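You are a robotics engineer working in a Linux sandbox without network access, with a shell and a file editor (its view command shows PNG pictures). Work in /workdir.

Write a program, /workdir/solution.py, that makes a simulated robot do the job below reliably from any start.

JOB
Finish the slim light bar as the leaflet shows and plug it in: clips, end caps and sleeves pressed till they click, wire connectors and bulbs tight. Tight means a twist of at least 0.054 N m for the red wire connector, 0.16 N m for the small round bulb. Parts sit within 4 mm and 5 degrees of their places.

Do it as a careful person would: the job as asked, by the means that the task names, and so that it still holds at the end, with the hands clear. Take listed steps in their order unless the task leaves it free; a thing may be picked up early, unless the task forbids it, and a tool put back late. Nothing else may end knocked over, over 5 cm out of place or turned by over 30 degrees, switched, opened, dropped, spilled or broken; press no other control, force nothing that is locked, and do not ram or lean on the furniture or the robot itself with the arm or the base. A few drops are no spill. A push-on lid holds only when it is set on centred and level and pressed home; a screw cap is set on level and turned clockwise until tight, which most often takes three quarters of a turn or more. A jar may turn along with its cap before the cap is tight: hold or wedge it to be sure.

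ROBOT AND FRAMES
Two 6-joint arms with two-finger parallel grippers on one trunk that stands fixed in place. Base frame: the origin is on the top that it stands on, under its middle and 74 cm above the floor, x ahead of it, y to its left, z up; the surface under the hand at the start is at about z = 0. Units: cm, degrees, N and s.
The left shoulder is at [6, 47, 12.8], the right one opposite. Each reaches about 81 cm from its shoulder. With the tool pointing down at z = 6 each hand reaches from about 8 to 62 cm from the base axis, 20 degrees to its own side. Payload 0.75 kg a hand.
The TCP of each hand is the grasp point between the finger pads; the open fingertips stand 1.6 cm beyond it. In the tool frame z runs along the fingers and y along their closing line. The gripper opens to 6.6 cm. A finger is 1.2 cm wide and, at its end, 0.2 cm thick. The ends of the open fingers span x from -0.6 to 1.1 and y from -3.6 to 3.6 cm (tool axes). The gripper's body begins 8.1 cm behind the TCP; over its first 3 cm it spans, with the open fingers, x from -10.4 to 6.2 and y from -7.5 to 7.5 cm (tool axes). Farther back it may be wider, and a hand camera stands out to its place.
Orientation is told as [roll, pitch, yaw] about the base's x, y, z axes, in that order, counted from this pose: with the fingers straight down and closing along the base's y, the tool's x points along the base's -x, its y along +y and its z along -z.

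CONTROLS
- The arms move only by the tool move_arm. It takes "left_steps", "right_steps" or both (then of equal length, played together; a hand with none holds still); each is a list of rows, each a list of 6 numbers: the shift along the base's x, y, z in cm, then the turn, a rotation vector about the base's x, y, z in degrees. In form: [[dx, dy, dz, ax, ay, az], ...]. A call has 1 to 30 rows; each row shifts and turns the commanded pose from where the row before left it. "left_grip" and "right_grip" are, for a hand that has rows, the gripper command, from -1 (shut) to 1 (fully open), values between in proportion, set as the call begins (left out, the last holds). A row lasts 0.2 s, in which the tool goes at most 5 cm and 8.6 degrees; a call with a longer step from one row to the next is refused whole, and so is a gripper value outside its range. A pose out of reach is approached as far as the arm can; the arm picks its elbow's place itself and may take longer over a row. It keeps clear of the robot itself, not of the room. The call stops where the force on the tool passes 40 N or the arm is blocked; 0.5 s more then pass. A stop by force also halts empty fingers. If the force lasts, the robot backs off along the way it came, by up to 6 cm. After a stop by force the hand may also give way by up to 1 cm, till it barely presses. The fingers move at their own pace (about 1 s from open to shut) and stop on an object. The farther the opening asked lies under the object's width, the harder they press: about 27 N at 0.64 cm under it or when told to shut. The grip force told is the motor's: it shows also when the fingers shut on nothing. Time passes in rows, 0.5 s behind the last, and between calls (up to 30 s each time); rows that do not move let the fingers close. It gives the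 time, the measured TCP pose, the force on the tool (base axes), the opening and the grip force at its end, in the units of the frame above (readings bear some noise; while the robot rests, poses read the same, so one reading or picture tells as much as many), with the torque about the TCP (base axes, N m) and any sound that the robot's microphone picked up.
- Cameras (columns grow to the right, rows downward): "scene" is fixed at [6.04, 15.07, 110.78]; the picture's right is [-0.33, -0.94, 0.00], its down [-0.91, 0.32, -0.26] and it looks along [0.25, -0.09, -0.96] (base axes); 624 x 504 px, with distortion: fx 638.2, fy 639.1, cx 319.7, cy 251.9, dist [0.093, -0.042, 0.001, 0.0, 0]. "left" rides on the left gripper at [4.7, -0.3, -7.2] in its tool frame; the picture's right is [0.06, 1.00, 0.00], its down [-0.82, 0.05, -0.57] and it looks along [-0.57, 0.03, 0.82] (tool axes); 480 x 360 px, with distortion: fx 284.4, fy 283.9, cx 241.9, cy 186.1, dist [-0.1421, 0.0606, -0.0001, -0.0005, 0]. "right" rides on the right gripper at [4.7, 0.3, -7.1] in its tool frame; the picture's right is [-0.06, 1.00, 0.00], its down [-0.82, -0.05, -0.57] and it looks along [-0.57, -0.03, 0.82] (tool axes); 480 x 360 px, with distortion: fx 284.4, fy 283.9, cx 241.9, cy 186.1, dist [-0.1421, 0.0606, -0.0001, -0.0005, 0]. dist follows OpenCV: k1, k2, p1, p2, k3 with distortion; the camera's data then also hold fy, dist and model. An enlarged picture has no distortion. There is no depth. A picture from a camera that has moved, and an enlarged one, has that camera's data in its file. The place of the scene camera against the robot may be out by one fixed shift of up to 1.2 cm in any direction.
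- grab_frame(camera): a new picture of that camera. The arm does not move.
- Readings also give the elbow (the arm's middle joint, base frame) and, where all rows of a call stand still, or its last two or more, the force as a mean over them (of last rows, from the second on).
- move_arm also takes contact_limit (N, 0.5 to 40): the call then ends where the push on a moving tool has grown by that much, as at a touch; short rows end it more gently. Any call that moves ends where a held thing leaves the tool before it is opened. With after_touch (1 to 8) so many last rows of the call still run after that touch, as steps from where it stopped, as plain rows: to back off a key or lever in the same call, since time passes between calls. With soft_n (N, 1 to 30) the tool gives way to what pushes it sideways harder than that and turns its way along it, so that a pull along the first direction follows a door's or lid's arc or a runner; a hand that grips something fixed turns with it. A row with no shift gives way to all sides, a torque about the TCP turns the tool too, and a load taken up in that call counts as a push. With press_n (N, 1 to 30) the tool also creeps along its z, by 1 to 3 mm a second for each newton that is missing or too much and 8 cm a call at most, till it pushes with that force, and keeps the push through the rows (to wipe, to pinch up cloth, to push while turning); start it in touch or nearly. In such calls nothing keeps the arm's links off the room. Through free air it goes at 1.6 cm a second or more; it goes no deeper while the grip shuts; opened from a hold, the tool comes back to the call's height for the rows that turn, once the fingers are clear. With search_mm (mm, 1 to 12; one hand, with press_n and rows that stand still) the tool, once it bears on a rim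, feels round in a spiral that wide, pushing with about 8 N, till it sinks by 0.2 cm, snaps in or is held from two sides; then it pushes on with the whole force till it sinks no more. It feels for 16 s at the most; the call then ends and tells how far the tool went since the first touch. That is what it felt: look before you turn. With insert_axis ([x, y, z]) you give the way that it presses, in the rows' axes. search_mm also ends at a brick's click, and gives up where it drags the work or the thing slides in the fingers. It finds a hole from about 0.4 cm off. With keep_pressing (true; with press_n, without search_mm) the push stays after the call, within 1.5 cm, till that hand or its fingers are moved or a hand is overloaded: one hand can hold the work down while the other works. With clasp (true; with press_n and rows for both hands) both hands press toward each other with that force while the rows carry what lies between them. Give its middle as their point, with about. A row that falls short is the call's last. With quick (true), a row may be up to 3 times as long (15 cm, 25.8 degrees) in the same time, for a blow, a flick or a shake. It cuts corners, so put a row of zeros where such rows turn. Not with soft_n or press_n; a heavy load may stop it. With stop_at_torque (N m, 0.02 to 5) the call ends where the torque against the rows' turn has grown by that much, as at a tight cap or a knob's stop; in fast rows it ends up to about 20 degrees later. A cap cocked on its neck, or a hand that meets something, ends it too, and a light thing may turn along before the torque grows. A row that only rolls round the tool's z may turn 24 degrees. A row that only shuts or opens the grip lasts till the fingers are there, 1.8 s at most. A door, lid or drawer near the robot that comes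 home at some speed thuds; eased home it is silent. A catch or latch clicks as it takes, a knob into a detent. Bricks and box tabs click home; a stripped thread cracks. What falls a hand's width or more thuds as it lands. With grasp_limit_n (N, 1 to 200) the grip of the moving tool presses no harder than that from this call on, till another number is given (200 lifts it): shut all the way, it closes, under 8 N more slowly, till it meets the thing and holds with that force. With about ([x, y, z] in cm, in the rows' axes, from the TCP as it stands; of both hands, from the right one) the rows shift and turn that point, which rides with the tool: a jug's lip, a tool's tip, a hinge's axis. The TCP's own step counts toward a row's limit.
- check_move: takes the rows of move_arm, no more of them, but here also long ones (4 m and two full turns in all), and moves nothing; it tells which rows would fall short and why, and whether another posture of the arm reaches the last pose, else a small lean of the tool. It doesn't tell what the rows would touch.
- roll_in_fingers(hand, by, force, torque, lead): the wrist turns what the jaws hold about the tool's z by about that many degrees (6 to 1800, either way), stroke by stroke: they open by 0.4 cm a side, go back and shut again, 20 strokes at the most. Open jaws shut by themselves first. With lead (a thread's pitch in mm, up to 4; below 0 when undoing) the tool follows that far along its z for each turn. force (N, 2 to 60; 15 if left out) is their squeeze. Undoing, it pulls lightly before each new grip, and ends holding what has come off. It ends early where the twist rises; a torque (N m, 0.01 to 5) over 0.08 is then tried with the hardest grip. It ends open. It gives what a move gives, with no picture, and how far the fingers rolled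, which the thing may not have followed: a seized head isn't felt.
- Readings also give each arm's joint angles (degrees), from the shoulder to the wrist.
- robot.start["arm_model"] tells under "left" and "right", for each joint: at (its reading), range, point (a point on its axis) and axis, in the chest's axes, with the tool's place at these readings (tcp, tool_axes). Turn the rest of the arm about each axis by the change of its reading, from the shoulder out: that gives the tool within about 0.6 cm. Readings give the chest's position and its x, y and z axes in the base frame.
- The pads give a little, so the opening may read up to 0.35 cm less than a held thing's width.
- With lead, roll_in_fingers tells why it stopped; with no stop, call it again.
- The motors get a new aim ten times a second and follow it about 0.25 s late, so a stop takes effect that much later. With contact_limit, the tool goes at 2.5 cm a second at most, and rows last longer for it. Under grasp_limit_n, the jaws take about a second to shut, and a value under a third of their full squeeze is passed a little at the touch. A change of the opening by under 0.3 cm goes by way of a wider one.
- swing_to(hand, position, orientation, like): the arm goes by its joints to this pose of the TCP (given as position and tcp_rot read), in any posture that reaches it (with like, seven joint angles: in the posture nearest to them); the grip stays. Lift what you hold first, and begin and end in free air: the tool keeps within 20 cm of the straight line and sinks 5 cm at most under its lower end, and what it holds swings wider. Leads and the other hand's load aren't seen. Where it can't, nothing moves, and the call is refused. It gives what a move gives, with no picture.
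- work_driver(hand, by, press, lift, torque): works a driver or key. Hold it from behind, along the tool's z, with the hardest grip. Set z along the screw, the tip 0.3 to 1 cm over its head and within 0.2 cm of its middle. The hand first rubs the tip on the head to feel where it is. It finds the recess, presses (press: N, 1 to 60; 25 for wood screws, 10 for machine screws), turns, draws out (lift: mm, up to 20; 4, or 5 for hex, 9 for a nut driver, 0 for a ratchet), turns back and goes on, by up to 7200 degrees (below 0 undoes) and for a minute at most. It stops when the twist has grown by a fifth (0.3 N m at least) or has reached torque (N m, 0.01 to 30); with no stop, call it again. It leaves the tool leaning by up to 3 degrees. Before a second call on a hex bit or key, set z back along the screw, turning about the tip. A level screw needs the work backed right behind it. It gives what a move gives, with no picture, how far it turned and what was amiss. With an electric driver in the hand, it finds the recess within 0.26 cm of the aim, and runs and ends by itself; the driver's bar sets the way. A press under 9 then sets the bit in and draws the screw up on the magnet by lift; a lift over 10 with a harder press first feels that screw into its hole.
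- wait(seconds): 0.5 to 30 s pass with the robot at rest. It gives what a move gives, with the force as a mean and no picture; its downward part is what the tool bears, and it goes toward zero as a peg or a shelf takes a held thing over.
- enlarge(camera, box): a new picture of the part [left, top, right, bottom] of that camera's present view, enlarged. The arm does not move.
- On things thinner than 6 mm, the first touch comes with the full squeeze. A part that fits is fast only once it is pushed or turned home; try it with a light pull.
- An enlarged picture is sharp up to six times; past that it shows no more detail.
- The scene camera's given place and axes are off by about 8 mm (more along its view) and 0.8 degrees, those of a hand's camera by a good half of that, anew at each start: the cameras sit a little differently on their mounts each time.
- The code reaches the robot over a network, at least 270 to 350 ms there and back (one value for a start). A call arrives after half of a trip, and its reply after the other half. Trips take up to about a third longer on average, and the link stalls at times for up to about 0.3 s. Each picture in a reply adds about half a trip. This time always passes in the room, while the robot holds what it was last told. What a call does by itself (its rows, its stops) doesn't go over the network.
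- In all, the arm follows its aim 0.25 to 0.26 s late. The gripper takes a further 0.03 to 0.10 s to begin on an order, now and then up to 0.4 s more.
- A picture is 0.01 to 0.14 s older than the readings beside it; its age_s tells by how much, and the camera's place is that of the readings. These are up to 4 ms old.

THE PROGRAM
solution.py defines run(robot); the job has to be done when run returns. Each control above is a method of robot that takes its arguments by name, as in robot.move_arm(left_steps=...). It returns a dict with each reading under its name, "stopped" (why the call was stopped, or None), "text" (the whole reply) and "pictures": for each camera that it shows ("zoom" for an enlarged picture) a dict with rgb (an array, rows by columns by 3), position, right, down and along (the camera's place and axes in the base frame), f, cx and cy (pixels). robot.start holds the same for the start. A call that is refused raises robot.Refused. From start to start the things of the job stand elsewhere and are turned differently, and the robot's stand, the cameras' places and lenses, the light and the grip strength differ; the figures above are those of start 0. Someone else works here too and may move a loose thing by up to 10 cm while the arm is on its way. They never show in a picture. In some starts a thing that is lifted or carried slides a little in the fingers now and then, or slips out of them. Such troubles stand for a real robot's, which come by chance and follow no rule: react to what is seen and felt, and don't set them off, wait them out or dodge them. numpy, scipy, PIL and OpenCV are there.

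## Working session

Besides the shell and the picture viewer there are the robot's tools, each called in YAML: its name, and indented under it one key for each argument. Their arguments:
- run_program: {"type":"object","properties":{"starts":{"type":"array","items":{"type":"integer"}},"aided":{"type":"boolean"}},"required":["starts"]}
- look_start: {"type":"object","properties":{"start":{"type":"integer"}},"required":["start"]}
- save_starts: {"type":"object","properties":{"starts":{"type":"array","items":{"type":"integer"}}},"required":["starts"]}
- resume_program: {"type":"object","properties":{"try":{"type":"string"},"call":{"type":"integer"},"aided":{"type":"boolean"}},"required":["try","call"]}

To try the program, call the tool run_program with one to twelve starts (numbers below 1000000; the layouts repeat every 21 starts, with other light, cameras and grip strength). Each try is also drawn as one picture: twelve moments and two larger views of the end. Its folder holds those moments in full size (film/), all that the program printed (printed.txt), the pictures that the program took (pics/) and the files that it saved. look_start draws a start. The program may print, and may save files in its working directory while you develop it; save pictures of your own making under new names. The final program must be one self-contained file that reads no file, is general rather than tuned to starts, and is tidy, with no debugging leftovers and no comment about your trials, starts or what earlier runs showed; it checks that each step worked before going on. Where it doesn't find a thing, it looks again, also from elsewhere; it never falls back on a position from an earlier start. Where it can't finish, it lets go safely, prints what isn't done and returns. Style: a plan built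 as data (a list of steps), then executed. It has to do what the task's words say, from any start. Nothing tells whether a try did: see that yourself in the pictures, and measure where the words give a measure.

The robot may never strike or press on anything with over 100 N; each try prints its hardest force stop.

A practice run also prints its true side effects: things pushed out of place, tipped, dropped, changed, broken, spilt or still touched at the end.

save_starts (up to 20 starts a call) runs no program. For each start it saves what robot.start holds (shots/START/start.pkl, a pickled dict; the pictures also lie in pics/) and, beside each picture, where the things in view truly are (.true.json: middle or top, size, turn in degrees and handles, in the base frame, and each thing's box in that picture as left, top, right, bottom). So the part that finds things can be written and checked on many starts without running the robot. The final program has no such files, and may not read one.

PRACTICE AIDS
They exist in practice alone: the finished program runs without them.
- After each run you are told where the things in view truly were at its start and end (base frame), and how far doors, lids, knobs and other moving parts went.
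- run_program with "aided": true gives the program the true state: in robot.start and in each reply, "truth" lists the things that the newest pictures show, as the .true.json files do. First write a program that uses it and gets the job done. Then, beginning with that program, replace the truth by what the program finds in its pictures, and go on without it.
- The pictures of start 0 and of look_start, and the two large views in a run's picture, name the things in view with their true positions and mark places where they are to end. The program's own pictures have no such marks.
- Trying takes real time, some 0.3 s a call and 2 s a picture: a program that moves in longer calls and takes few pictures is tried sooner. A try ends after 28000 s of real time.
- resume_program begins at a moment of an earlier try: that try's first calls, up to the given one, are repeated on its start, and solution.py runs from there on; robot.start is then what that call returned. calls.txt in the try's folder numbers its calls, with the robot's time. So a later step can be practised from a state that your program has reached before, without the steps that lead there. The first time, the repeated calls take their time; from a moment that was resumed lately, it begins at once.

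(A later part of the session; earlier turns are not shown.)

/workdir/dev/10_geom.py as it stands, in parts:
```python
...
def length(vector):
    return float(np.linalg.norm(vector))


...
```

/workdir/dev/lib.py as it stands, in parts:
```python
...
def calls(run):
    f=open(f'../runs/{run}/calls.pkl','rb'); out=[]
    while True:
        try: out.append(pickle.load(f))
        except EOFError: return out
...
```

```bash
cd /workdir/dev; awk '$1>=273 && $1<=323' ../runs/041_start4/log.txt | grep -v -E "  bar |follow" | cut -c1-200; for r in 041_start7 041_start16; do a=$(grep "STEP 6" ../runs/$r/log.txt | cut -d' ' -f1); b=$(grep "STEP 7" ../runs/$r/log.txt | cut -d' ' -f1); awk -v a=$a -v b=$b '$1>=a && $1<=b' ../runs/$r/log.txt | grep -E "felt|poised|push" | cut -c1-140; done; grep RES ../runs/045_start4/log.txt | cut -c1-90; grep RES ../runs/044_start4/log.txt | cut -c1-150
```

```text
273 637s checkpoint 6 call 273
273 637s STEP 6 cover [0.   0.   2.09] real 484
273 637s route cover [-9.98 -0.02  2.71] R0(1)
275 641s    sight 0.89 [-0.03 -0.    0.01  0.2  -0.04 -0.01] true-est [ 0.01  0.03 -0.02] yaw -90.0/-0.0 tilt 0.0/0.1
277 645s    sight 0.82 [-0.   -0.    0.   -0.05 -0.05  0.01] true-est [ 0.01  0.03 -0.02] yaw -90.0/-0.0 tilt 0.0/0.1
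280 652s    gripped 5.76 32.5 [-0.02  0.2   0.08  0.24 -0.19 -0.04]
282 654s    feel narrow 0.84 wide 0.84 [-0.02  0.01  0.04  0.03 -0.37 -0.09]
282 654s    feel 0.84/146/0.4 [-0.02  0.01  0.03 -0.01 -0.36 -0.09] true-est [-0.02  0.03 -0.05] yaw -90.0/0.0 tilt 1.0/0.6
282 654s poise 0.3 [0.   0.   2.09 0.   0.   0.  ]
284 659s    feel 0.86/150/0.2 [ 0.    0.01  0.   -0.16 -0.02  0.01] true-est [ 0.06  0.03 -0.07] yaw -90.0/0.1 tilt 0.0/0.3
286 662s    feel 0.86/149/0.1 [ 0.01 -0.   -0.   -0.   -0.03  0.01] true-est [ 0.04  0.   -0.03] yaw -90.0/-0.2 tilt 0.0/0.2
288 665s    feel 0.88/153/0.2 [-0.    0.01  0.   -0.22  0.1   0.  ] true-est [ 0.01  0.02 -0.1 ] yaw -90.0/0.2 tilt 0.0/0.6
288 665s poised [-0.03 -0.02  5.51 -0.25  0.59  0.16] [ 57.01  42.86  47.43   0.28  89.64 -32.39]
289 668s push 0 [ 0.17 -0.02  4.5  -0.06 -0.12 -0.21] [ 0.7  0.2 -5.6] False
290 668s    feel 0.88/153/0.0 [-0.   -0.   -0.    0.03 -0.01 -0.01] true-est [ 0.03  0.01 -0.02] yaw -90.0/-0.1 tilt 1.0/0.1
290 668s felt [ 0.17 -0.01  4.53 -0.05 -0.12 -0.14]
291 672s push 0 [ 0.12  0.15  4.09  0.25 -0.32 -0.02] [ 9.8 17.3  2.4] False
292 672s    feel 0.87/152/0.0 [-0.   -0.    0.    0.03 -0.01 -0.  ] true-est [-0.02  0.06 -0.07] yaw -90.0/-0.1 tilt 1.0/0.4
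292 672s felt [ 0.13  0.15  4.08  0.25 -0.32 -0.07]
293 675s push 0 [ 0.14  0.23  3.69  0.45 -0.22 -0.16] [-5.4 -7.2 -5.8] False
294 675s    feel 0.87/151/0.1 [-0.01  0.   -0.   -0.02 -0.09  0.  ] true-est [-0.04 -0.01 -0.07] yaw -90.0/-0.1 tilt 1.0/0.5
294 675s felt [ 0.14  0.23  3.68  0.52 -0.15 -0.14]
295 678s push 0 [ 0.06  0.04  3.03  0.02 -0.14 -0.13] [-1.3 -1.1 -3.8] False
296 678s    feel 0.86/147/1.2 [-0.08  0.01  0.01 -0.17 -2.27  0.08] true-est [ 0.04  0.03 -0.03] yaw -90.0/-0.1 tilt 2.0/2.4
296 678s felt [ 0.06  0.15  3.04  2.37  0.03 -0.15]
297 682s push 0 [-0.03  0.15  2.65  0.47 -0.36 -0.26] [ -7.8 -12.1  -5.6] False
298 682s    feel 0.87/145/1.6 [-0.09 -0.    0.01  0.04 -2.92  0.01] true-est [0.02 0.08 0.  ] yaw -90.0/-0.3 tilt 3.0/3.4
298 682s felt [-0.01  0.23  2.61  3.36 -0.41 -0.28]
299 685s push 0 [ 0.06  0.08  2.52  0.46 -0.48 -0.12] [ -7.1 -11.5  -4.8] False
300 685s    feel 0.88/145/1.7 [-0.11  0.   -0.   -0.02 -3.15  0.  ] true-est [-0.06  0.01 -0.02] yaw -90.0/-0.0 tilt 4.0/3.7
300 685s felt [ 0.07  0.2   2.54  3.65 -0.5  -0.02]
301 688s push 0 [ 0.19  0.17  2.49  0.56 -0.57  0.03] [ 8.3 15.   6.4] False
302 688s    feel 0.87/142/1.7 [-0.11  0.01 -0.01 -0.29 -3.11 -0.06] true-est [ 0.03  0.04 -0.05] yaw -90.0/0.1 tilt 4.0/3.7
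302 688s felt [ 0.17  0.27  2.46  3.66 -0.25  0.07]
303 692s push 3 [ 0.23  0.19  2.47  0.47 -0.61 -0.14] [-1.7 -2.6 -2.8] False
304 692s    feel 0.85/138/1.7 [-0.12  0.01 -0.02 -0.18 -3.25  0.02] true-est [-0.    0.01 -0.06] yaw -90.0/-0.1 tilt 4.0/3.8
304 692s felt [ 0.21  0.31  2.47  3.74 -0.44 -0.12]
305 695s push 6 [-0.12 -0.12  1.26 -0.53  0.21  0.04] [ 4.3  8.  -7.1] False
306 695s    feel 0.88/123/1.3 [-0.06 -0.03  0.    0.65 -2.05  0.18] true-est [ 0.03  0.06 -0.02] yaw -90.0/0.1 tilt 2.0/1.6
306 695s felt [-0.11 -0.12  1.24  1.52 -0.49  0.1 ]
307 698s       >> move_arm {'heard': 'pop'}
307 698s push 6 [-0.12 -0.22  0.18  0.42 -0.48  0.4 ] [ 5.7 10.1 -8.4] False
307 698s TROUBLE the cover has pushed a latch open
308 699s poise 0.3 [-10.01  -0.03   0.92  -0.05   0.08  -0.02]
309 701s       >> move_arm {'stopped': 'stopped in row 4 (right hand): the force on the tool passed its limit at 40 N (the readings are from after the stop); the commanded pose is now the measured one
310 702s       >> move_arm {'stopped': 'stopped in row 4 (right hand): the force on the tool passed its limit at 40 N (the readings are from after the stop); the commanded pose is now the measured one
311 705s       >> move_arm {'heard': 'snap'}
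312 707s    short [-0.17 -2.5   4.91  0.35 -2.82  0.2 ]
319 726s       >> move_arm {'heard': 'snap'}
319 726s press on [-0.04 -0.07 -0.07 -0.14 -0.22  0.09] [True]
323 740s    short [-0.06 -4.04  9.02  0.19 -4.45 -0.27]
323 740s TROUBLE the arm did not get where it was sent
269 645s poised [-0.04  0.11  6.21  0.14 -0.15  0.12] [-52.25  28.63  71.02   0.57  82.06  37.56]
270 648s push 0 [-0.07  0.11  5.27  0.04  0.15  0.23] [-4.4  6.7 -5.3] False
271 648s felt [-0.08  0.11  5.28  0.01  0.22  0.21]
272 652s push 0 [-0.03  0.05  4.34  0.11  0.01 -0.09] [-5.1  7.2 -6.1] False
273 652s felt [-0.02  0.07  4.36  0.14 -0.04 -0.14]
274 655s push 0 [-0.04  0.11  3.36  0.34  0.26  0.08] [-3.5  5.  -5.7] False
275 655s felt [ 0.01 -0.03  3.36  0.11 -0.02  0.17]
276 659s push 0 [-0.03 -0.07  2.46 -0.09 -0.02  0.17] [-2.3  3.  -4.5] False
277 659s felt [-0.08  0.07  2.42  0.14  0.25  0.17]
278 662s push 0 [-0.04  0.04  1.72 -0.06  0.04 -0.03] [  8.4 -11.7  -0.7] False
279 662s felt [ 0.01  0.04  1.66 -0.11 -0.03 -0.19]
280 665s push 0 [-0.08  0.11  0.91  0.29  0.08  0.02] [-3.5  5.4 -6. ] False
281 665s felt [-0.08  0.11  0.91  0.19  0.18 -0.02]
282 668s push 0 [-0.03 -0.03  0.34 -0.11  0.07 -0.02] [ 0.  -1.3 -3.7] False
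283 668s felt [-0.04 -0.03  0.33 -0.12  0.17  0.03]
284 671s push 0 [-0.08  0.    0.01 -0.12 -0.03 -0.08] [ 2.2 -1.3 -3.6] False
285 671s felt [-0.06  0.01  0.   -0.22  0.11 -0.06]
286 674s push 0 [-0.05 -0.08  0.   -0.32 -0.09 -0.06] [ 4.8 -6.1 -1.2] False
287 674s felt [-0.07 -0.09 -0.01 -0.36 -0.03 -0.05]
268 643s poised [-0.02 -0.02  5.81 -0.29  0.22 -0.28] [ 58.38  43.91  46.31  -3.81  90.55 -32.69]
269 647s push 0 [ 0.1   0.15  5.02  0.26 -0.11  0.38] [ 8.3 13.8 -0.5] False
270 647s felt [ 0.1   0.14  5.02  0.25 -0.06  0.34]
271 650s push 0 [ 0.04  0.04  4.08  0.14 -0.06  0.22] [ 5.8  9.8 -2.6] False
272 650s felt [0.03 0.06 4.09 0.15 0.01 0.28]
273 654s push 0 [-0.01 -0.01  3.32  0.14  0.    0.18] [ -7.7 -13.2  -7.8] False
274 654s felt [ 0.02 -0.    3.35  0.09 -0.02  0.15]
275 657s push 0 [ 0.04  0.1   2.84  0.39 -0.12  0.07] [ 1.6  2.5 -2. ] False
276 657s felt [ 0.04  0.11  2.81  0.34 -0.2   0.05]
277 661s push 0 [ 0.09 -0.    2.05  0.14 -0.01 -0.01] [ 3.   6.  -3.4] False
278 661s felt [ 0.09 -0.01  1.99 -0.02  0.35  0.09]
279 664s push 0 [0.01 0.04 1.34 0.07 0.05 0.1 ] [ 4.9  8.2 -3.8] False
280 664s felt [-0.01  0.03  1.31  0.03  0.44 -0.01]
281 667s push 0 [ 0.03 -0.05  0.76  0.02  0.03 -0.1 ] [ -6.  -10.5  -7.1] False
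282 667s felt [ 0.01 -0.13  0.81  0.39  0.19 -0.06]
283 671s push 0 [ 0.09  0.04  0.65  0.28 -0.21  0.04] [-1.2 -2.  -2.9] False
284 671s felt [ 0.12  0.1   0.62  0.17 -0.72  0.1 ]
285 674s push 0 [-0.06  0.04  0.43  0.27 -0.03  0.08] [-6.9 -9.9 -5.8] False
286 674s felt [-0.06 -0.    0.42  0.38  0.46  0.03]
287 677s push 0 [0.04 0.04 0.14 0.07 0.06 0.03] [ -7.2 -13.   -7. ] False
288 677s felt [ 0.05  0.02  0.15  0.1   0.12 -0.02]
289 680s push 0 [ 0.06  0.06  0.08  0.3   0.02 -0.05] [ 0.6  2.5 -4.1] False
290 680s felt [ 0.06  0.06  0.07  0.25  0.02 -0.1 ]
291 683s push 0 [ 0.03  0.11  0.01  0.24 -0.18 -0.11] [ 9.5 14.7 -0.7] False
292 683s felt [ 0.03  0.08  0.    0.12 -0.14 -0.2 ]
293 686s push 3 [ 0.02  0.07 -0.02  0.22  0.06 -0.2 ] [ 4.4  8.8 -2.1] False
294 686s felt [ 0.02  0.07 -0.02  0.05  0.07 -0.19]
299 684s RES A 9 rms [0.09 0.1  0.2  0.34 0.22 0.18] y [ 0.05 -0.15 -0.03  0.07 -0.06  0.1
313 713s RES B 12 rms [0.05 0.08 0.17 0.14 0.14 0.09] y [ 0.1  -0.01 -0.09 -0.03 -0.01  0.
319 726s RES C 4 rms [0.04 0.06 0.22 0.16 0.08 0.17] y [ 0.11  0.    0.04 -0.02] z [-0.02 
326 739s RES D 5 rms [0.08 0.07 0.21 0.24 0.13 0.17] y [ 0.03  0.1  -0.05 -0.03 -0.1 ] z [
344 763s RES E 16 rms [0.06 0.07 0.22 0.23 0.15 0.11] y [-0.05 -0.01  0.05 -0.03 -0.17 -0.
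358 789s RES F 12 rms [0.06 0.06 0.22 0.15 0.18 0.11] y [ 0.02 -0.03 -0.03 -0.06  0.03  0.
369 806s RES A 9 rms [0.1  0.09 0.26 0.21 0.1  0.1 ] y [ 0.1  -0.11 -0.13 -0.09  0.04  0.1
384 837s RES B 13 rms [0.06 0.08 0.23 0.23 0.15 0.1 ] y [ 0.03  0.02  0.04  0.11  0.    0.
389 848s RES C 3 rms [0.02 0.07 0.51 0.34 0.21 0.16] y [-0.06 -0.09 -0.04] z [-0.83 -0.3  
396 860s RES D 5 rms [0.05 0.09 0.14 0.14 0.11 0.13] y [ 0.07  0.07 -0.   -0.09 -0.15] z [
414 884s RES E 16 rms [0.05 0.06 0.24 0.2  0.16 0.11] y [-0.02 -0.04 -0.02 -0.03 -0.07  0.
428 910s RES F 12 rms [0.04 0.06 0.23 0.13 0.1  0.13] y [ 0.08 -0.05 -0.12  0.05  0.04  0.
442 933s RES A 12 rms [0.06 0.08 0.2  0.23 0.17 0.12] y [ 0.12 -0.05 -0.07 -0.08 -0.    0.
457 964s RES B 13 rms [0.05 0.08 0.15 0.15 0.13 0.14] y [ 0.15  0.12  0.02 -0.09 -0.07 -0.
463 977s RES C 4 rms [0.06 0.05 0.32 0.16 0.11 0.21] y [-0.    0.04  0.02  0.09] z [-0.53 
470 989s RES D 5 rms [0.03 0.07 0.25 0.24 0.16 0.09] y [-0.02 -0.01 -0.02 -0.   -0.14] z [
488 1013s RES E 16 rms [0.07 0.08 0.23 0.3  0.2  0.17] y [ 0.07  0.11 -0.13  0.02  0.05 -0
499 1034s RES F 9 rms [0.02 0.05 0.17 0.17 0.08 0.04] y [ 0.05 -0.01 -0.07 -0.04 -0.07  0.
291 671s RES rep 4.5 [-0.01  0.07 -0.18  0.11  0.04 -0.1 ] reading [-0.02  0.07 -0.14  0.1   0.03 -0.05]
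294 676s RES rep 4.5 [-0.02  0.11  0.18  0.22 -0.05 -0.17] reading [-0.03  0.09  0.21  0.2  -0.07 -0.15]
297 681s RES rep 4.5 [-0.15  0.06 -0.17  0.04  0.15  0.02] reading [-0.18  0.04 -0.16 -0.    0.13  0.06]
300 686s RES rep 4.5 [ 0.15  0.26  0.31  0.62 -0.37 -0.05] reading [ 0.14  0.25  0.33  0.59 -0.37 -0.06]
303 692s RES rep 4.5 [-0.    0.16  0.15  0.38 -0.07 -0.12] reading [-0.03  0.15  0.17  0.4  -0.07 -0.15]
306 697s RES True 7.7 [ 0.19  0.17  0.67  0.84 -0.52 -0.14] reading [ 0.15  0.19  0.7   0.89 -0.47 -0.15]
308 700s RES True 6.9 [ 0.1   0.1   0.41  0.56 -0.29 -0.11] reading [ 0.09  0.1   0.43  0.59 -0.27 -0.12]
310 703s RES True 6.1 [ 0.04  0.07  0.15  0.41 -0.2  -0.09] reading [ 0.02  0.06  0.13  0.39 -0.17 -0.09]
312 706s RES True 5.3 [-0.02  0.03  0.06  0.3  -0.03 -0.09] reading [-0.06  0.02  0.07  0.3   0.03 -0.07]
314 709s RES True 4.5 [ 0.02  0.04  0.24  0.31 -0.14 -0.05] reading [ 0.02  0.04  0.27  0.29 -0.17 -0.05]
317 714s RES False 7.7 [ 0.07  0.3   1.1   0.93 -0.54 -0.02] reading [ 0.02  0.29  1.13  0.89 -0.47  0.03]
319 717s RES False 6.9 [ 0.01  0.18  0.18  0.47 -0.23 -0.04] reading [-0.01  0.16  0.19  0.4  -0.17 -0.02]
321 720s RES False 6.1 [ 0.01  0.19  0.36  0.51 -0.3  -0.04] reading [ 0.01  0.21  0.36  0.49 -0.27  0.  ]
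323 723s RES False 5.3 [-0.04  0.13 -0.12  0.4  -0.11 -0.05] reading [-0.05  0.13 -0.12  0.4  -0.07 -0.06]
325 726s RES False 4.5 [-0.1  -0.06 -0.37 -0.03  0.04 -0.  ] reading [-0.1  -0.06 -0.35 -0.    0.03 -0.04]
328 732s RES crept 4.5 [-0.15 -0.08 -0.51 -0.19  0.15 -0.01] reading [-0.17 -0.09 -0.48 -0.2   0.14 -0.04]
331 737s RES True 7.7 [ 0.03  0.2   0.04  0.23 -0.22 -0.31] reading [ 0.01  0.19  0.04  0.2  -0.17 -0.34]
333 741s RES True 6.9 [ 0.08  0.26 -0.1   0.28 -0.24 -0.32] reading [ 0.06  0.28 -0.09  0.3  -0.17 -0.32]
335 744s RES True 6.1 [ 0.02  0.16 -0.25  0.14 -0.19 -0.32] reading [ 0.02  0.17 -0.22  0.1  -0.17 -0.29]
337 747s RES True 5.3 [-0.    0.12 -0.05  0.09 -0.1  -0.32] reading [-0.03  0.12 -0.06 -0.   -0.07 -0.27]
339 750s RES True 4.5 [-0.1   0.02 -0.52 -0.02  0.23 -0.34] reading [-0.11  0.01 -0.52 -0.1   0.23 -0.34]
```

```bash
cd /workdir/dev; cat e21.py; grep -v -E "  bar |follow|feel " ../runs/043_start4/log.txt | cut -c1-170 | sed -n 1,70p
```

```text
def run(robot):
    robot=Logged(robot); w=restore('/workdir/runs/041_start4/cp_6.pkl')
    step=replace(PLAN[6],entry=3.84)
    arm=w.fetch(step)
    LOG('force held',arm.force)
    for n in (8,5,3,2):
        arm.grip(0,grasp_limit_n=n); robot.wait(seconds=1)
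        LOG('limit',n,arm.gap,arm.reply[arm.side+'_grasp_force']); z=arm.hold.copy(); w.feel(arm)
        if length(step_to(arm.hold,z)[:3])>0.1: break
    arm.grip(0,grasp_limit_n=200)
    goal=w.poise(arm,spins(COVER,pose(step.place)),step.entry+0.3)
    for k in range(4):
        miss=step_to(arm.held,goal); LOG('miss',miss)
        if length(miss[:2])<0.08: break
        arm.follow(arm.line(shifted(goal,4.14*Z)@inverse(arm.hold),0.5)); w.feel(arm)
    checkpoint(w,'a')
    for z in (3.3,2.5,1.9):
        arm.push(shifted(goal,z*Z)@inverse(arm.hold),0); w.feel(arm); LOG('miss',step_to(arm.held,goal),arm.force)
    checkpoint(w,'b')
    arm.grip(0,grasp_limit_n=3)
    for y in (0.3,0.6,0.9,-0.3,-0.6,-0.9):
        t=arm.tool; t0=shifted(goal,(0,y,1.9))@inverse(arm.hold)
        arm.push(t0,0); LOG('side',y,step_to(arm.tool,t),arm.force,arm.sounds); w.feel(arm); LOG('miss',step_to(arm.held,goal))
273 0s route cover [-9.98 -0.02  2.71] R0(1)
275 641s    sight 0.88 [-0.03  0.    0.01  0.19 -0.04 -0.01] true-est [ 0.01  0.02 -0.01] yaw -90.0/-0.0 tilt 0.0/0.1
277 645s    sight 0.83 [-0.01 -0.02  0.02 -0.12  0.   -0.  ] true-est [ 0.01  0.04 -0.03] yaw -90.0/-0.0 tilt 0.0/0.2
280 653s    gripped 5.77 33.0 [ 0.08  0.07 -0.1   0.01 -0.03 -0.17]
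282 655s force held [ 3.   8.6 -4.1]
284 659s limit 8 5.81 7.4
287 663s limit 5 5.81 7.5
290 666s limit 3 5.8 3.9
293 670s limit 2 5.8 3.7
295 672s poise 0.2 [0.   0.   2.09 0.   0.   0.  ]
301 682s miss [-0.13  0.1   3.98  0.05  0.19  0.11]
303 685s miss [-0.11  0.11  4.01  0.07  0.29 -0.18]
305 687s miss [ 0.09  0.01  4.41  0.17 -0.16  0.23]
307 690s miss [ 0.03  0.11  4.   -0.05  0.04 -0.24]
309 693s checkpoint a call 309
311 696s miss [ 0.04 -0.14  3.34 -0.1  -0.27 -0.24] [ 0.8  0.9 -6.5]
312 699s       >> move_arm {'heard': 'pop'}
313 699s miss [-0.04  0.01  3.02  0.23  0.11 -0.09] [-10.7 -16.1  -8.5]
315 703s miss [ 0.08 -0.05  2.44  0.11  0.2  -0.01] [ 6.2  8.5 -1.3]
315 703s checkpoint b call 315
317 708s       >> move_arm {'heard': 'pop'}
317 708s side 0.3 [-0.04  0.14  0.04 -0.   -0.4  -0.11] [-10.4 -17.9  -7.7] [True, False, False]
318 708s miss [ 0.06  0.14  2.48  0.23 -0.03  0.01]
319 711s side 0.6 [ 0.1   0.28  0.42  0.1  -0.5   0.08] [-11.3 -19.6  -6.5] [True, False, False]
320 711s miss [ 0.22  0.4   2.88  0.25 -0.9   0.06]
321 714s side 0.9 [ 0.04  0.16 -0.12 -0.2   0.4  -0.1 ] [ 1.5  0.3 -1.3] [True, False, False]
322 714s miss [ 0.24  0.56  2.74  0.86 -0.58  0.12]
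323 718s side -0.3 [-0.32 -0.76 -0.83 -0.5   0.51  0.24] [13.4 24.8 -0.9] [True, False, False]
324 718s miss [-0.08 -0.23  1.8  -0.13 -0.84  0.15]
325 721s side -0.6 [-0.02 -0.29  0.44  0.5   0.7   0.11] [ 7.5 13.3 -1.3] [True, False, False]
326 721s miss [-0.11 -0.27  1.95 -0.66 -0.35  0.14]
327 724s side -0.9 [ 0.01 -0.54 -0.04  1.    0.41  0.04] [-4.2 -3.4 -7.9] [True, False, False]
328 724s miss [-0.17 -0.24  1.38 -0.02  0.32  0.05]
```

```bash
cd /workdir/runs; for r in 0[23]*_start* 04*_start*; do [ -f $r/log.txt ] || continue; awk -v r=$r '/STEP/{s=($0~/cover/)} s&&/push [0-9]/{n++} s&&/pop/{p++} s&&/route cover/{a=$NF} END{if(n)print r,"pushes",n,"pops",p+0,a}' $r/log.txt; done
```

```text
033_start0 pushes 10 pops 0 R0(2)
033_start2 pushes 9 pops 0 R0(1)
036_start1 pushes 10 pops 0 R0(2)
036_start3 pushes 9 pops 0 L0(1)
036_start4 pushes 9 pops 1 R0(1)
036_start9 pushes 9 pops 0 R0(1)
041_start1 pushes 11 pops 0 R0(2)
041_start16 pushes 13 pops 0 R0(1)
041_start4 pushes 10 pops 4 R0(1)
041_start7 pushes 9 pops 0 L0(1)
```

```bash
cd /workdir/runs; for r in 0[23]*_start* 04[012]*_start*; do [ -f $r/log.txt ] || continue; awk -v r=$r '/STEP/{s=$4" "$5} /heard/{sub(/.*heard.: /,""); gsub(/[\x27}]/,""); a[s]=a[s] "|" $0} END{for(k in a) if(a[k]~/pop/) print r,k,a[k]}' $r/log.txt | cut -c1-150; done; cat */log.txt | grep -o "'heard': '[^']*'" | sort | uniq -c | sort -rn
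```

```text
033_start0 9 sleeve |pop
033_start0 8 sleeve |snap|pop
033_start0 7 sleeve |snap|pop
033_start2 4 end |snap|pop
033_start2 7 sleeve |pop|snap|pop
036_start1 0 clip |snap|pop|snap
036_start1 7 sleeve |snap|pop|snap|pop|snap
036_start4 6 cover |pop
036_start4 9 sleeve |snap|pop|snap|pop|snap
036_start9 8 sleeve |snap|pop|snap
041_start1 0 clip |thud|snap|pop|snap|pop|snap
041_start1 10 sleeve |snap|pop|snap
041_start1 5 end |snap|pop|snap
041_start16 10 sleeve |snap|pop|snap
041_start16 5 end |snap|pop|snap
041_start16 4 end |snap|pop|snap
041_start4 6 cover |pop|pop|snap|snap|pop|snap|pop|snap
041_start7 8 sleeve |snap|pop|snap
    102 'heard': 'snap'
     27 'heard': 'pop'
      1 'heard': 'thud'
```

```bash
cd /workdir/runs; for x in "033_start0 9" "033_start2 7"; do set -- $x; a=$(grep "STEP $2 " $1/log.txt | cut -d' ' -f1); n=$(awk -v a=$a '$1>a && /pop/{print $1; exit}' $1/log.txt); echo $1 $a $n; awk -v a=$((n-6)) -v b=$((n+4)) '$1>=a && $1<=b' $1/log.txt | grep -v -E "  bar " | cut -c1-170; done; grep -B6 -A8 thud 041_start1/log.txt | cut -c1-170
```

```text
033_start0 439 999
993 2082s    follow [ 0.02  0.03  0.17  0.1  -0.12 -0.07] [1.1 2.3 0. ]
994 2082s    feel 0.80/90/0.1 [-0.01  0.    0.   -0.02 -0.11  0.  ] true-est [0.2  0.21 0.04] yaw -63.0/59.9 tilt 1.0/0.3
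994 2082s poised [ 0.01  0.04  2.67  0.3  -0.16 -0.12] [52.43 26.84 76.52  0.52 71.06 -7.2 ]
995 2086s push 0 [ 0.06  0.06  2.47  0.61 -0.25  0.07] [-0.7  0.3  6.6] False
996 2086s    feel 0.80/91/0.5 [ 0.02 -0.   -0.02 -0.18  0.84  0.01] true-est [0.16 0.21 0.01] yaw -63.0/60.1 tilt 1.0/0.3
996 2086s felt [ 0.03  0.04  2.5  -0.14  0.31  0.15]
997 2090s push 0 [ 0.05  0.09  2.52  0.48 -0.42  0.18] [5.9 9.7 8.9] False
998 2090s    feel 0.80/91/0.2 [-0.    0.    0.   -0.17  0.11  0.02] true-est [ 0.16  0.17 -0.02] yaw -63.0/60.1 tilt 1.0/0.6
998 2090s felt [ 0.05  0.09  2.53  0.56 -0.2   0.11]
999 2094s       >> move_arm {'heard': 'pop'}
999 2094s push 4 [ 0.08  0.13  2.49  0.76 -0.43 -0.02] [-5.3 -5.2  2.5] False
1000 2094s    feel 0.78/89/0.7 [ 0.02  0.   -0.01  0.21  1.27 -0.01] true-est [0.23 0.23 0.02] yaw -63.0/60.0 tilt 1.0/0.5
1000 2094s felt [ 0.07  0.11  2.48 -0.5   0.01  0.04]
1001 2098s push 9 [ 0.06  0.08  2.49  0.77 -0.43  0.13] [1.4 1.2 5.5] False
1002 2098s    feel 0.79/90/0.7 [ 0.01  0.   -0.02 -0.31  1.    0.04] true-est [ 0.24  0.19 -0.02] yaw -63.0/60.0 tilt 1.0/0.3
1002 2098s felt [0.06 0.06 2.52 0.04 0.33 0.01]
1003 2102s    follow [ 0.04 -0.08 -0.24 -0.2   0.15  0.01] [3.  4.5 0. ]
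033_start2 339 373
367 857s push 9 [ 0.01 -0.07  0.26 -0.1  -0.18  0.  ] [-1.9 -6.  -1. ] False
368 857s    feel 0.61/71/0.1 [-0.01 -0.   -0.    0.03  0.01 -0.01] true-est [-0.02  0.01  0.01] yaw -142.0/60.0 tilt 0.0/0.2
368 857s felt [ 0.02 -0.06  0.3  -0.08 -0.18  0.02]
369 861s push 14 [ 0.04 -0.01  0.15  0.34 -0.24 -0.14] [ 6.1 13.5  4.5] False
370 861s    feel 0.59/70/0.8 [-0.03 -0.   -0.04  0.15  1.06 -0.11] true-est [-0.05  0.06 -0.05] yaw -142.0/59.9 tilt 1.0/0.7
370 861s felt [ 0.04 -0.03  0.26 -0.69  0.13 -0.1 ]
371 865s push 18 [-0.02 -0.14  0.25  0.14  0.12 -0.06] [4.2 8.2 2.8] False
372 865s    feel 0.62/73/0.8 [-0.05 -0.   -0.03  0.34  0.64 -0.25] true-est [-0.02  0.04 -0.02] yaw -141.0/59.9 tilt 0.0/0.6
372 865s felt [ 0.01 -0.1   0.23 -0.63  0.07 -0.08]
373 870s       >> move_arm {'heard': 'pop'}
373 870s push 24 [-0.   -0.08  0.28 -0.04 -0.1  -0.26] [ -4.5 -11.1  -1.9] False
374 870s    feel 0.61/72/0.9 [-0.03  0.   -0.01 -0.33  1.17  0.26] true-est [-0.02 -0.01 -0.01] yaw -141.0/59.7 tilt 1.0/1.3
374 870s felt [ 0.   -0.06  0.31 -0.91  0.95 -0.26]
375 874s    follow [-0.12  0.04 -0.23 -0.2  -0.05  0.28] [ 8.4 19.   2.4]
376 874s    feel 0.76/89/0.3 [-0.    0.01  0.02 -0.11 -0.38  0.07] true-est [-0.1  -0.01 -0.02] yaw -141.0/60.2 tilt 0.0/0.2
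376 874s poise 8.9 [ 0.   17.25  5.7   0.    0.   90.  ]
377 878s    follow [-0.05 -0.16  0.01 -0.08  0.39 -0.18] [ -6.  -10.7  -4.6]
33 114s    follow [-0.2   0.17  0.17 -0.08 -0.07  0.15] [-3.6  2.2 -2.7]
34 114s    bar 0.79/646/0.5 [-0.01 -0.   -0.02 -0.03  0.04 -0.08]
34 114s seek there [ 7.7  30.99  5.46] 0.7344467982428882
34 114s checkpoint 0 call 34
34 114s STEP 0 clip [0.   0.   2.33] real 144
34 114s route clip [-1.85 33.12  1.96] L10d(2)
35 121s       >> move_arm {'heard': 'thud'}
35 121s    follow [ 0.07  0.   -0.07 -0.06 -0.08 -0.21] [ 0.7 -0.5 -3.4]
36 121s    bar 0.86/279/0.8 [-0.04 -0.02  0.03 -0.01 -0.13 -0.01]
36 121s    sight 0.84 [ 0.04  0.08 -0.02  0.02 -0.1  -6.5 ] true-est [0.01 0.   0.05] yaw 134.0/-135.5 tilt 0.0/0.1
37 124s    follow [-0.04 -0.02 -0.03 -0.04 -0.18 -0.01] [ 1.4 -1.   0. ]
38 124s    bar 0.74/310/0.5 [-0.01  0.02  0.03  0.07 -0.02 -0.02]
38 124s    sight 0.79 [ 0.02 -0.01 -0.03  0.06 -0.05 -0.93] true-est [-0.01  0.01  0.08] yaw 134.0/-136.4 tilt 0.0/0.0
39 127s    follow [-0.04 -0.01 -0.05  0.15  0.09  0.08] [-0.6  0.1 -2.2]
40 129s    follow [ 0.09  0.05  0.09 -0.01 -0.03 -0.02] [ 2.1 -1.1 -1.3]
```

```bash
cd /workdir/runs; for r in 036_start* 041_start*; do grep -B1 -A2 -E "pop" $r/log.txt | grep -v "  bar " | cut -c1-150 | sed "s/^/$r /"; done | sed -n 1,90p
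```

```text
036_start1 46 136s push 0 [ 0.02 -0.03 -0.03 -0.1   0.02  0.11] [  9.4 -20.   -1.9] True
036_start1 47 137s       >> move_arm {'heard': 'pop'}
036_start1 48 139s    follow [ 0.07  0.07  0.3  -0.39 -0.11  0.13] [  9.  -16.6   4.2]
036_start1 48 139s TROUBLE the clip sprang out again
036_start1 --
036_start1 604 1280s push 4 [ 0.06 -0.    0.12  0.11 -0.28  0.26] [ 0.5  0.9 -6.2] True
036_start1 605 1281s       >> move_arm {'heard': 'pop'}
036_start1 606 1283s    follow [ 0.    0.01  0.06  0.22 -0.07 -0.01] [ 3.2  7.1 -0.5]
036_start1 606 1283s TROUBLE the sleeve sprang out again
036_start1 --
036_start1 617 1320s    gripped 4.85 31.8 [ 0.01 -0.01 -0.02  0.01 -0.07  0.14]
036_start1 618 1322s       >> move_arm {'heard': 'pop'}
036_start1 618 1322s    follow [-0.   -0.11 -0.18 -0.05  0.1  -0.2 ] [ 5.7 -9.2 -0.5]
036_start4 270 617s felt [-0.09 -0.19  1.08 -0.27  0.24  0.36]
036_start4 271 620s       >> move_arm {'heard': 'pop'}
036_start4 271 620s push 3 [-0.05 -0.17  0.24 -0.47  0.14  0.08] [-3.1 -5.6 -8.5] False
036_start4 --
036_start4 390 883s push 0 [-0.01  0.    0.03  0.09 -0.   -0.01] [-5.1 -7.9 -8.6] True
036_start4 391 885s       >> move_arm {'heard': 'pop'}
036_start4 392 887s    follow [-0.24 -0.02 -0.05 -0.16  0.31  0.21] [ 5.8  5.5 -0.1]
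036_start4 392 887s TROUBLE the sleeve sprang out again
036_start4 --
036_start4 431 976s    gripped 4.82 33.1 [ 0.08  0.16 -0.06 -0.05  0.   -0.06]
036_start4 432 978s       >> move_arm {'heard': 'pop'}
036_start4 432 978s    follow [-0.17 -0.25  0.02  0.03 -0.15 -0.06] [5.6 5.4 0.3]
036_start9 413 1028s push 14 [ 0.01 -0.01  0.1  -0.33  0.19 -0.15] [ -9.4 -17.6  -7.1] True
036_start9 414 1029s       >> move_arm {'heard': 'pop'}
036_start9 415 1032s    follow [ 0.02  0.04  0.39  0.5  -0.21 -0.1 ] [4.8 7.3 2.1]
036_start9 415 1032s TROUBLE the sleeve sprang out again
041_start1 54 154s push 4 [ 0.01 -0.01 -0.08 -0.2   0.05  0.38] [  8.7 -18.    5.8] True
041_start1 56 158s       >> move_arm {'heard': 'pop'}
041_start1 56 158s confirm 9 [ 0.   -0.01 -0.09 -0.09 -0.05  0.4 ] 2.27 [True, False] true-est [-0.    0.    0.11] yaw 90.0/-179.6 tilt 1.0/0.1
041_start1 58 160s       >> move_arm {'heard': 'snap'}
041_start1 59 163s       >> move_arm {'heard': 'pop'}
041_start1 59 163s confirm 14 [ 0.01 -0.04 -0.11 -0.19 -0.14  0.13] 2.27 [True, False, True, False] true-est [-0.01  0.04  0.13] yaw 90.0/-179.9 tilt 0.0/0.2
041_start1 62 169s       >> move_arm {'heard': 'snap'}
041_start1 --
041_start1 271 626s confirm 9 [-0.07  0.02 -0.2   0.07  0.02 -0.16] 5.69 [True] true-est [-0.03  0.04  0.17] yaw -90.0/179.8 tilt 1.0/0.1
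041_start1 272 628s       >> move_arm {'heard': 'pop'}
041_start1 274 632s confirm 14 [-0.07  0.03 -0.15  0.18 -0.04 -0.04] 5.65 [True, False] true-est [-0.03  0.03  0.12] yaw -90.0/180.0 tilt 0.0/0.2
041_start1 277 638s       >> move_arm {'heard': 'snap'}
041_start1 --
041_start1 439 939s push 0 [ 0.02  0.02  0.1  -0.15 -0.2  -0.03] [-2.8 -2.2 -5.1] True
041_start1 440 940s       >> move_arm {'heard': 'pop'}
041_start1 441 943s       >> move_arm {'heard': 'snap'}
041_start1 441 943s confirm 9 [ 0.02  0.02  0.    0.13 -0.02 -0.01] 4.84 [True, False, True] true-est [-0.02  0.04  0.1 ] yaw -104.0/45.0 tilt 0.0/0.1
041_start16 221 549s push 4 [-0.04  0.09 -0.07 -0.07 -0.13  0.02] [-1.8  0.8 -9.3] True
041_start16 222 550s       >> move_arm {'heard': 'pop'}
041_start16 223 553s       >> move_arm {'heard': 'snap'}
041_start16 223 553s confirm 9 [-0.    0.03 -0.16 -0.07 -0.33  0.12] 1.56 [True, False, True] true-est [0.01 0.02 0.13] yaw 90.0/0.1 tilt 0.0/0.3
041_start16 --
041_start16 248 607s push 4 [-0.    0.03 -0.15 -0.01  0.02  0.02] [-9.1 -4.9 -9.3] True
041_start16 249 608s       >> move_arm {'heard': 'pop'}
041_start16 250 611s       >> move_arm {'heard': 'snap'}
041_start16 250 611s confirm 9 [ 0.02  0.05 -0.17 -0.    0.02  0.12] 5.71 [True, False, True] true-est [-0.02  0.    0.14] yaw 90.0/0.1 tilt 0.0/0.0
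041_start16 --
041_start16 429 962s push 0 [-0.03  0.01  0.17 -0.09  0.07  0.14] [-5.9 -5.  -5.9] True
041_start16 430 963s       >> move_arm {'heard': 'pop'}
041_start16 431 966s       >> move_arm {'heard': 'snap'}
041_start16 431 966s confirm 9 [-0.02  0.    0.13 -0.03  0.15 -0.06] 4.84 [True, False, True] true-est [ 0.02  0.05 -0.02] yaw 78.0/44.9 tilt 1.0/0.1
041_start4 306 695s felt [-0.11 -0.12  1.24  1.52 -0.49  0.1 ]
041_start4 307 698s       >> move_arm {'heard': 'pop'}
041_start4 307 698s push 6 [-0.12 -0.22  0.18  0.42 -0.48  0.4 ] [ 5.7 10.1 -8.4] False
041_start4 307 698s TROUBLE the cover has pushed a latch open
041_start4 308 699s poise 0.3 [-10.01  -0.03   0.92  -0.05   0.08  -0.02]
041_start4 309 701s       >> move_arm {'stopped': 'stopped in row 4 (right hand): the force on the tool passed its limit at 40 N (the readings are from after the
041_start4 310 702s       >> move_arm {'stopped': 'stopped in row 4 (right hand): the force on the tool passed its limit at 40 N (the readings are from after the
041_start4 311 705s       >> move_arm {'heard': 'snap'}
041_start4 --
041_start4 332 759s press on [ 0.09  0.04 -0.07 -0.05 -0.2  -0.08] []
041_start4 333 760s       >> move_arm {'heard': 'pop'}
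041_start4 334 763s    follow [ 0.03 -0.   -0.15 -0.19 -0.22 -0.19] [-5.7  4.4 -4.8]
041_start4 336 772s    short [-0.01 -3.8   8.31  0.31 -4.24 -0.28]
041_start4 --
041_start4 345 792s press on [ 0.25 -0.1  -0.06 -0.37 -0.78 -0.04] [True]
041_start4 346 793s       >> move_arm {'heard': 'pop'}
041_start4 347 795s    follow [ 0.06  0.02 -0.15 -0.18 -0.52 -0.08] [-0.8  2.1 -3.1]
041_start4 349 804s    short [-0.06 -5.82  8.48  0.58 -1.21  0.02]
041_start7 366 854s confirm 9 [ 0.03  0.01 -0.14 -0.12 -0.2   0.24] 4.89 [True] true-est [-0.03  0.04  0.24] yaw 87.0/-44.8 tilt 0.0/0.2
041_start7 367 856s       >> move_arm {'heard': 'pop'}
041_start7 368 858s       >> move_arm {'heard': 'snap'}
041_start7 369 861s confirm 14 [ 0.02 -0.   -0.81  0.31  0.22  0.14] 4.88 [True, False, True] true-est [-0.03  0.06  0.92] yaw 86.0/-44.9 tilt 0.0/0.4
```

```bash
cd /workdir/dev; ls ../runs/041_start1; cat > t51.py <<'E'
exec(open('lib.py').read())
C=calls('041_start1')
seen={}
for i,(n,kw,r) in enumerate(C[:330]):
    for t in r.get('truth',[]) or []:
        if 'centre' not in t: continue
        key=t['name']; c=np.array(t['centre'])
        L=seen.setdefault(key,[])
        if not any(length(c-o)<0.4 for o in L): L.append(c); (i>0 and i<60 or 'bulb' in key) and print(i,key,c,t.get('tilt'))
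E
python3 t51.py | head -40; sed -n 1,40p ../runs/041_start1/log.txt | grep -v -E "  bar |follow" | cut -c1-150
```

```text
calls.pkl
calls.txt
cp_0.pkl
cp_1.pkl
cp_10.pkl
cp_11.pkl
cp_12.pkl
cp_13.pkl
cp_14.pkl
cp_15.pkl
cp_2.pkl
cp_3.pkl
cp_4.pkl
cp_5.pkl
cp_6.pkl
cp_7.pkl
cp_8.pkl
cp_9.pkl
film
film.png
log.txt
ov
pics
printed.txt
solution.py
0 small round bulb [53.4 22.1  4. ] 0
0 small round bulb [38.5 24.5  4.9] 0
0 small round bulb [44.6  4.6  4.9] 0
0 small round bulb [40.8 -4.3  4.9] 0
17 light bar cord [ 24.2 -39.4   1.6] None
35 small round bulb [34.8 24.1  3.1] 73
42 yellow cord clip [29.  26.7  4.7] 1
44 yellow cord clip [30.9 -6.4  5.9] 0
46 yellow cord clip [30.8 -6.5  5.1] 1
48 yellow cord clip [30.8 -6.5  4.2] 1
50 yellow cord clip [30.8 -6.4  3.6] 1
27 66s survey 
      cover [-8.8   6.7   2.69] 0.93 true-est [-0.    0.    0.01] yaw -89.0/0.5 tilt 0.0/0.2
      bulb [9.99 2.24 5.48] 0.74 true-est [ 0.01 -0.04  0.04] yaw -90.0/0.0 tilt 0.0/0.0
      bulb [22.67 28.54  4.56] 0.71 true-est [-0.07  0.06  0.06] yaw -179.0/0.0 tilt 0.0/0.1
      bulb [13.82 11.14  5.47] 0.70 true-est [-0.02 -0.04  0.05] yaw -70.0/0.0 tilt 0.0/0.1
      bulb [ 7.69 30.93  5.48] 0.45 true-est [0.01 0.07 0.04] yaw -117.0/-0.0 tilt 0.0/0.0
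      sleeve [  9.97 -30.2    2.  ] 0.76 true-est [ 0.03 -0.1   0.  ] yaw -90.0/0.0 tilt 0.0/0.1
      sleeve [  9.93 -21.94   2.  ] 0.72 true-est [ 0.07 -0.06 -0.  ] yaw -90.0/0.0 tilt 0.0/0.0
      sleeve [  9.93 -13.7    2.01] 0.66 true-est [ 0.07  0.   -0.01] yaw -90.0/-0.0 tilt 0.0/0.0
      sleeve [ 9.96 -5.48  2.  ] 0.62 true-est [ 0.04  0.08 -0.  ] yaw -90.0/-0.0 tilt 0.0/0.0
      plug [-12.15 -31.89   1.67] 0.63 true-est [-0.07 -0.01  0.03] yaw 180.0/-87.5 tilt 90.0/89.9
      end cap [ 8.36 40.    1.84] 0.69 true-est [0.04 0.2  0.01] yaw -32.0/57.7 tilt 0.0/0.0
      end cap [ 12.42 -44.07   0.78] 0.65 true-est [-0.04  0.02  0.02] yaw -92.0/-22.8 tilt 90.0/90.0
      clip [-13.65  34.52   2.03] 0.75 true-est [-0.15  0.08 -0.04] yaw -55.0/35.2 tilt 0.0/1.4
```

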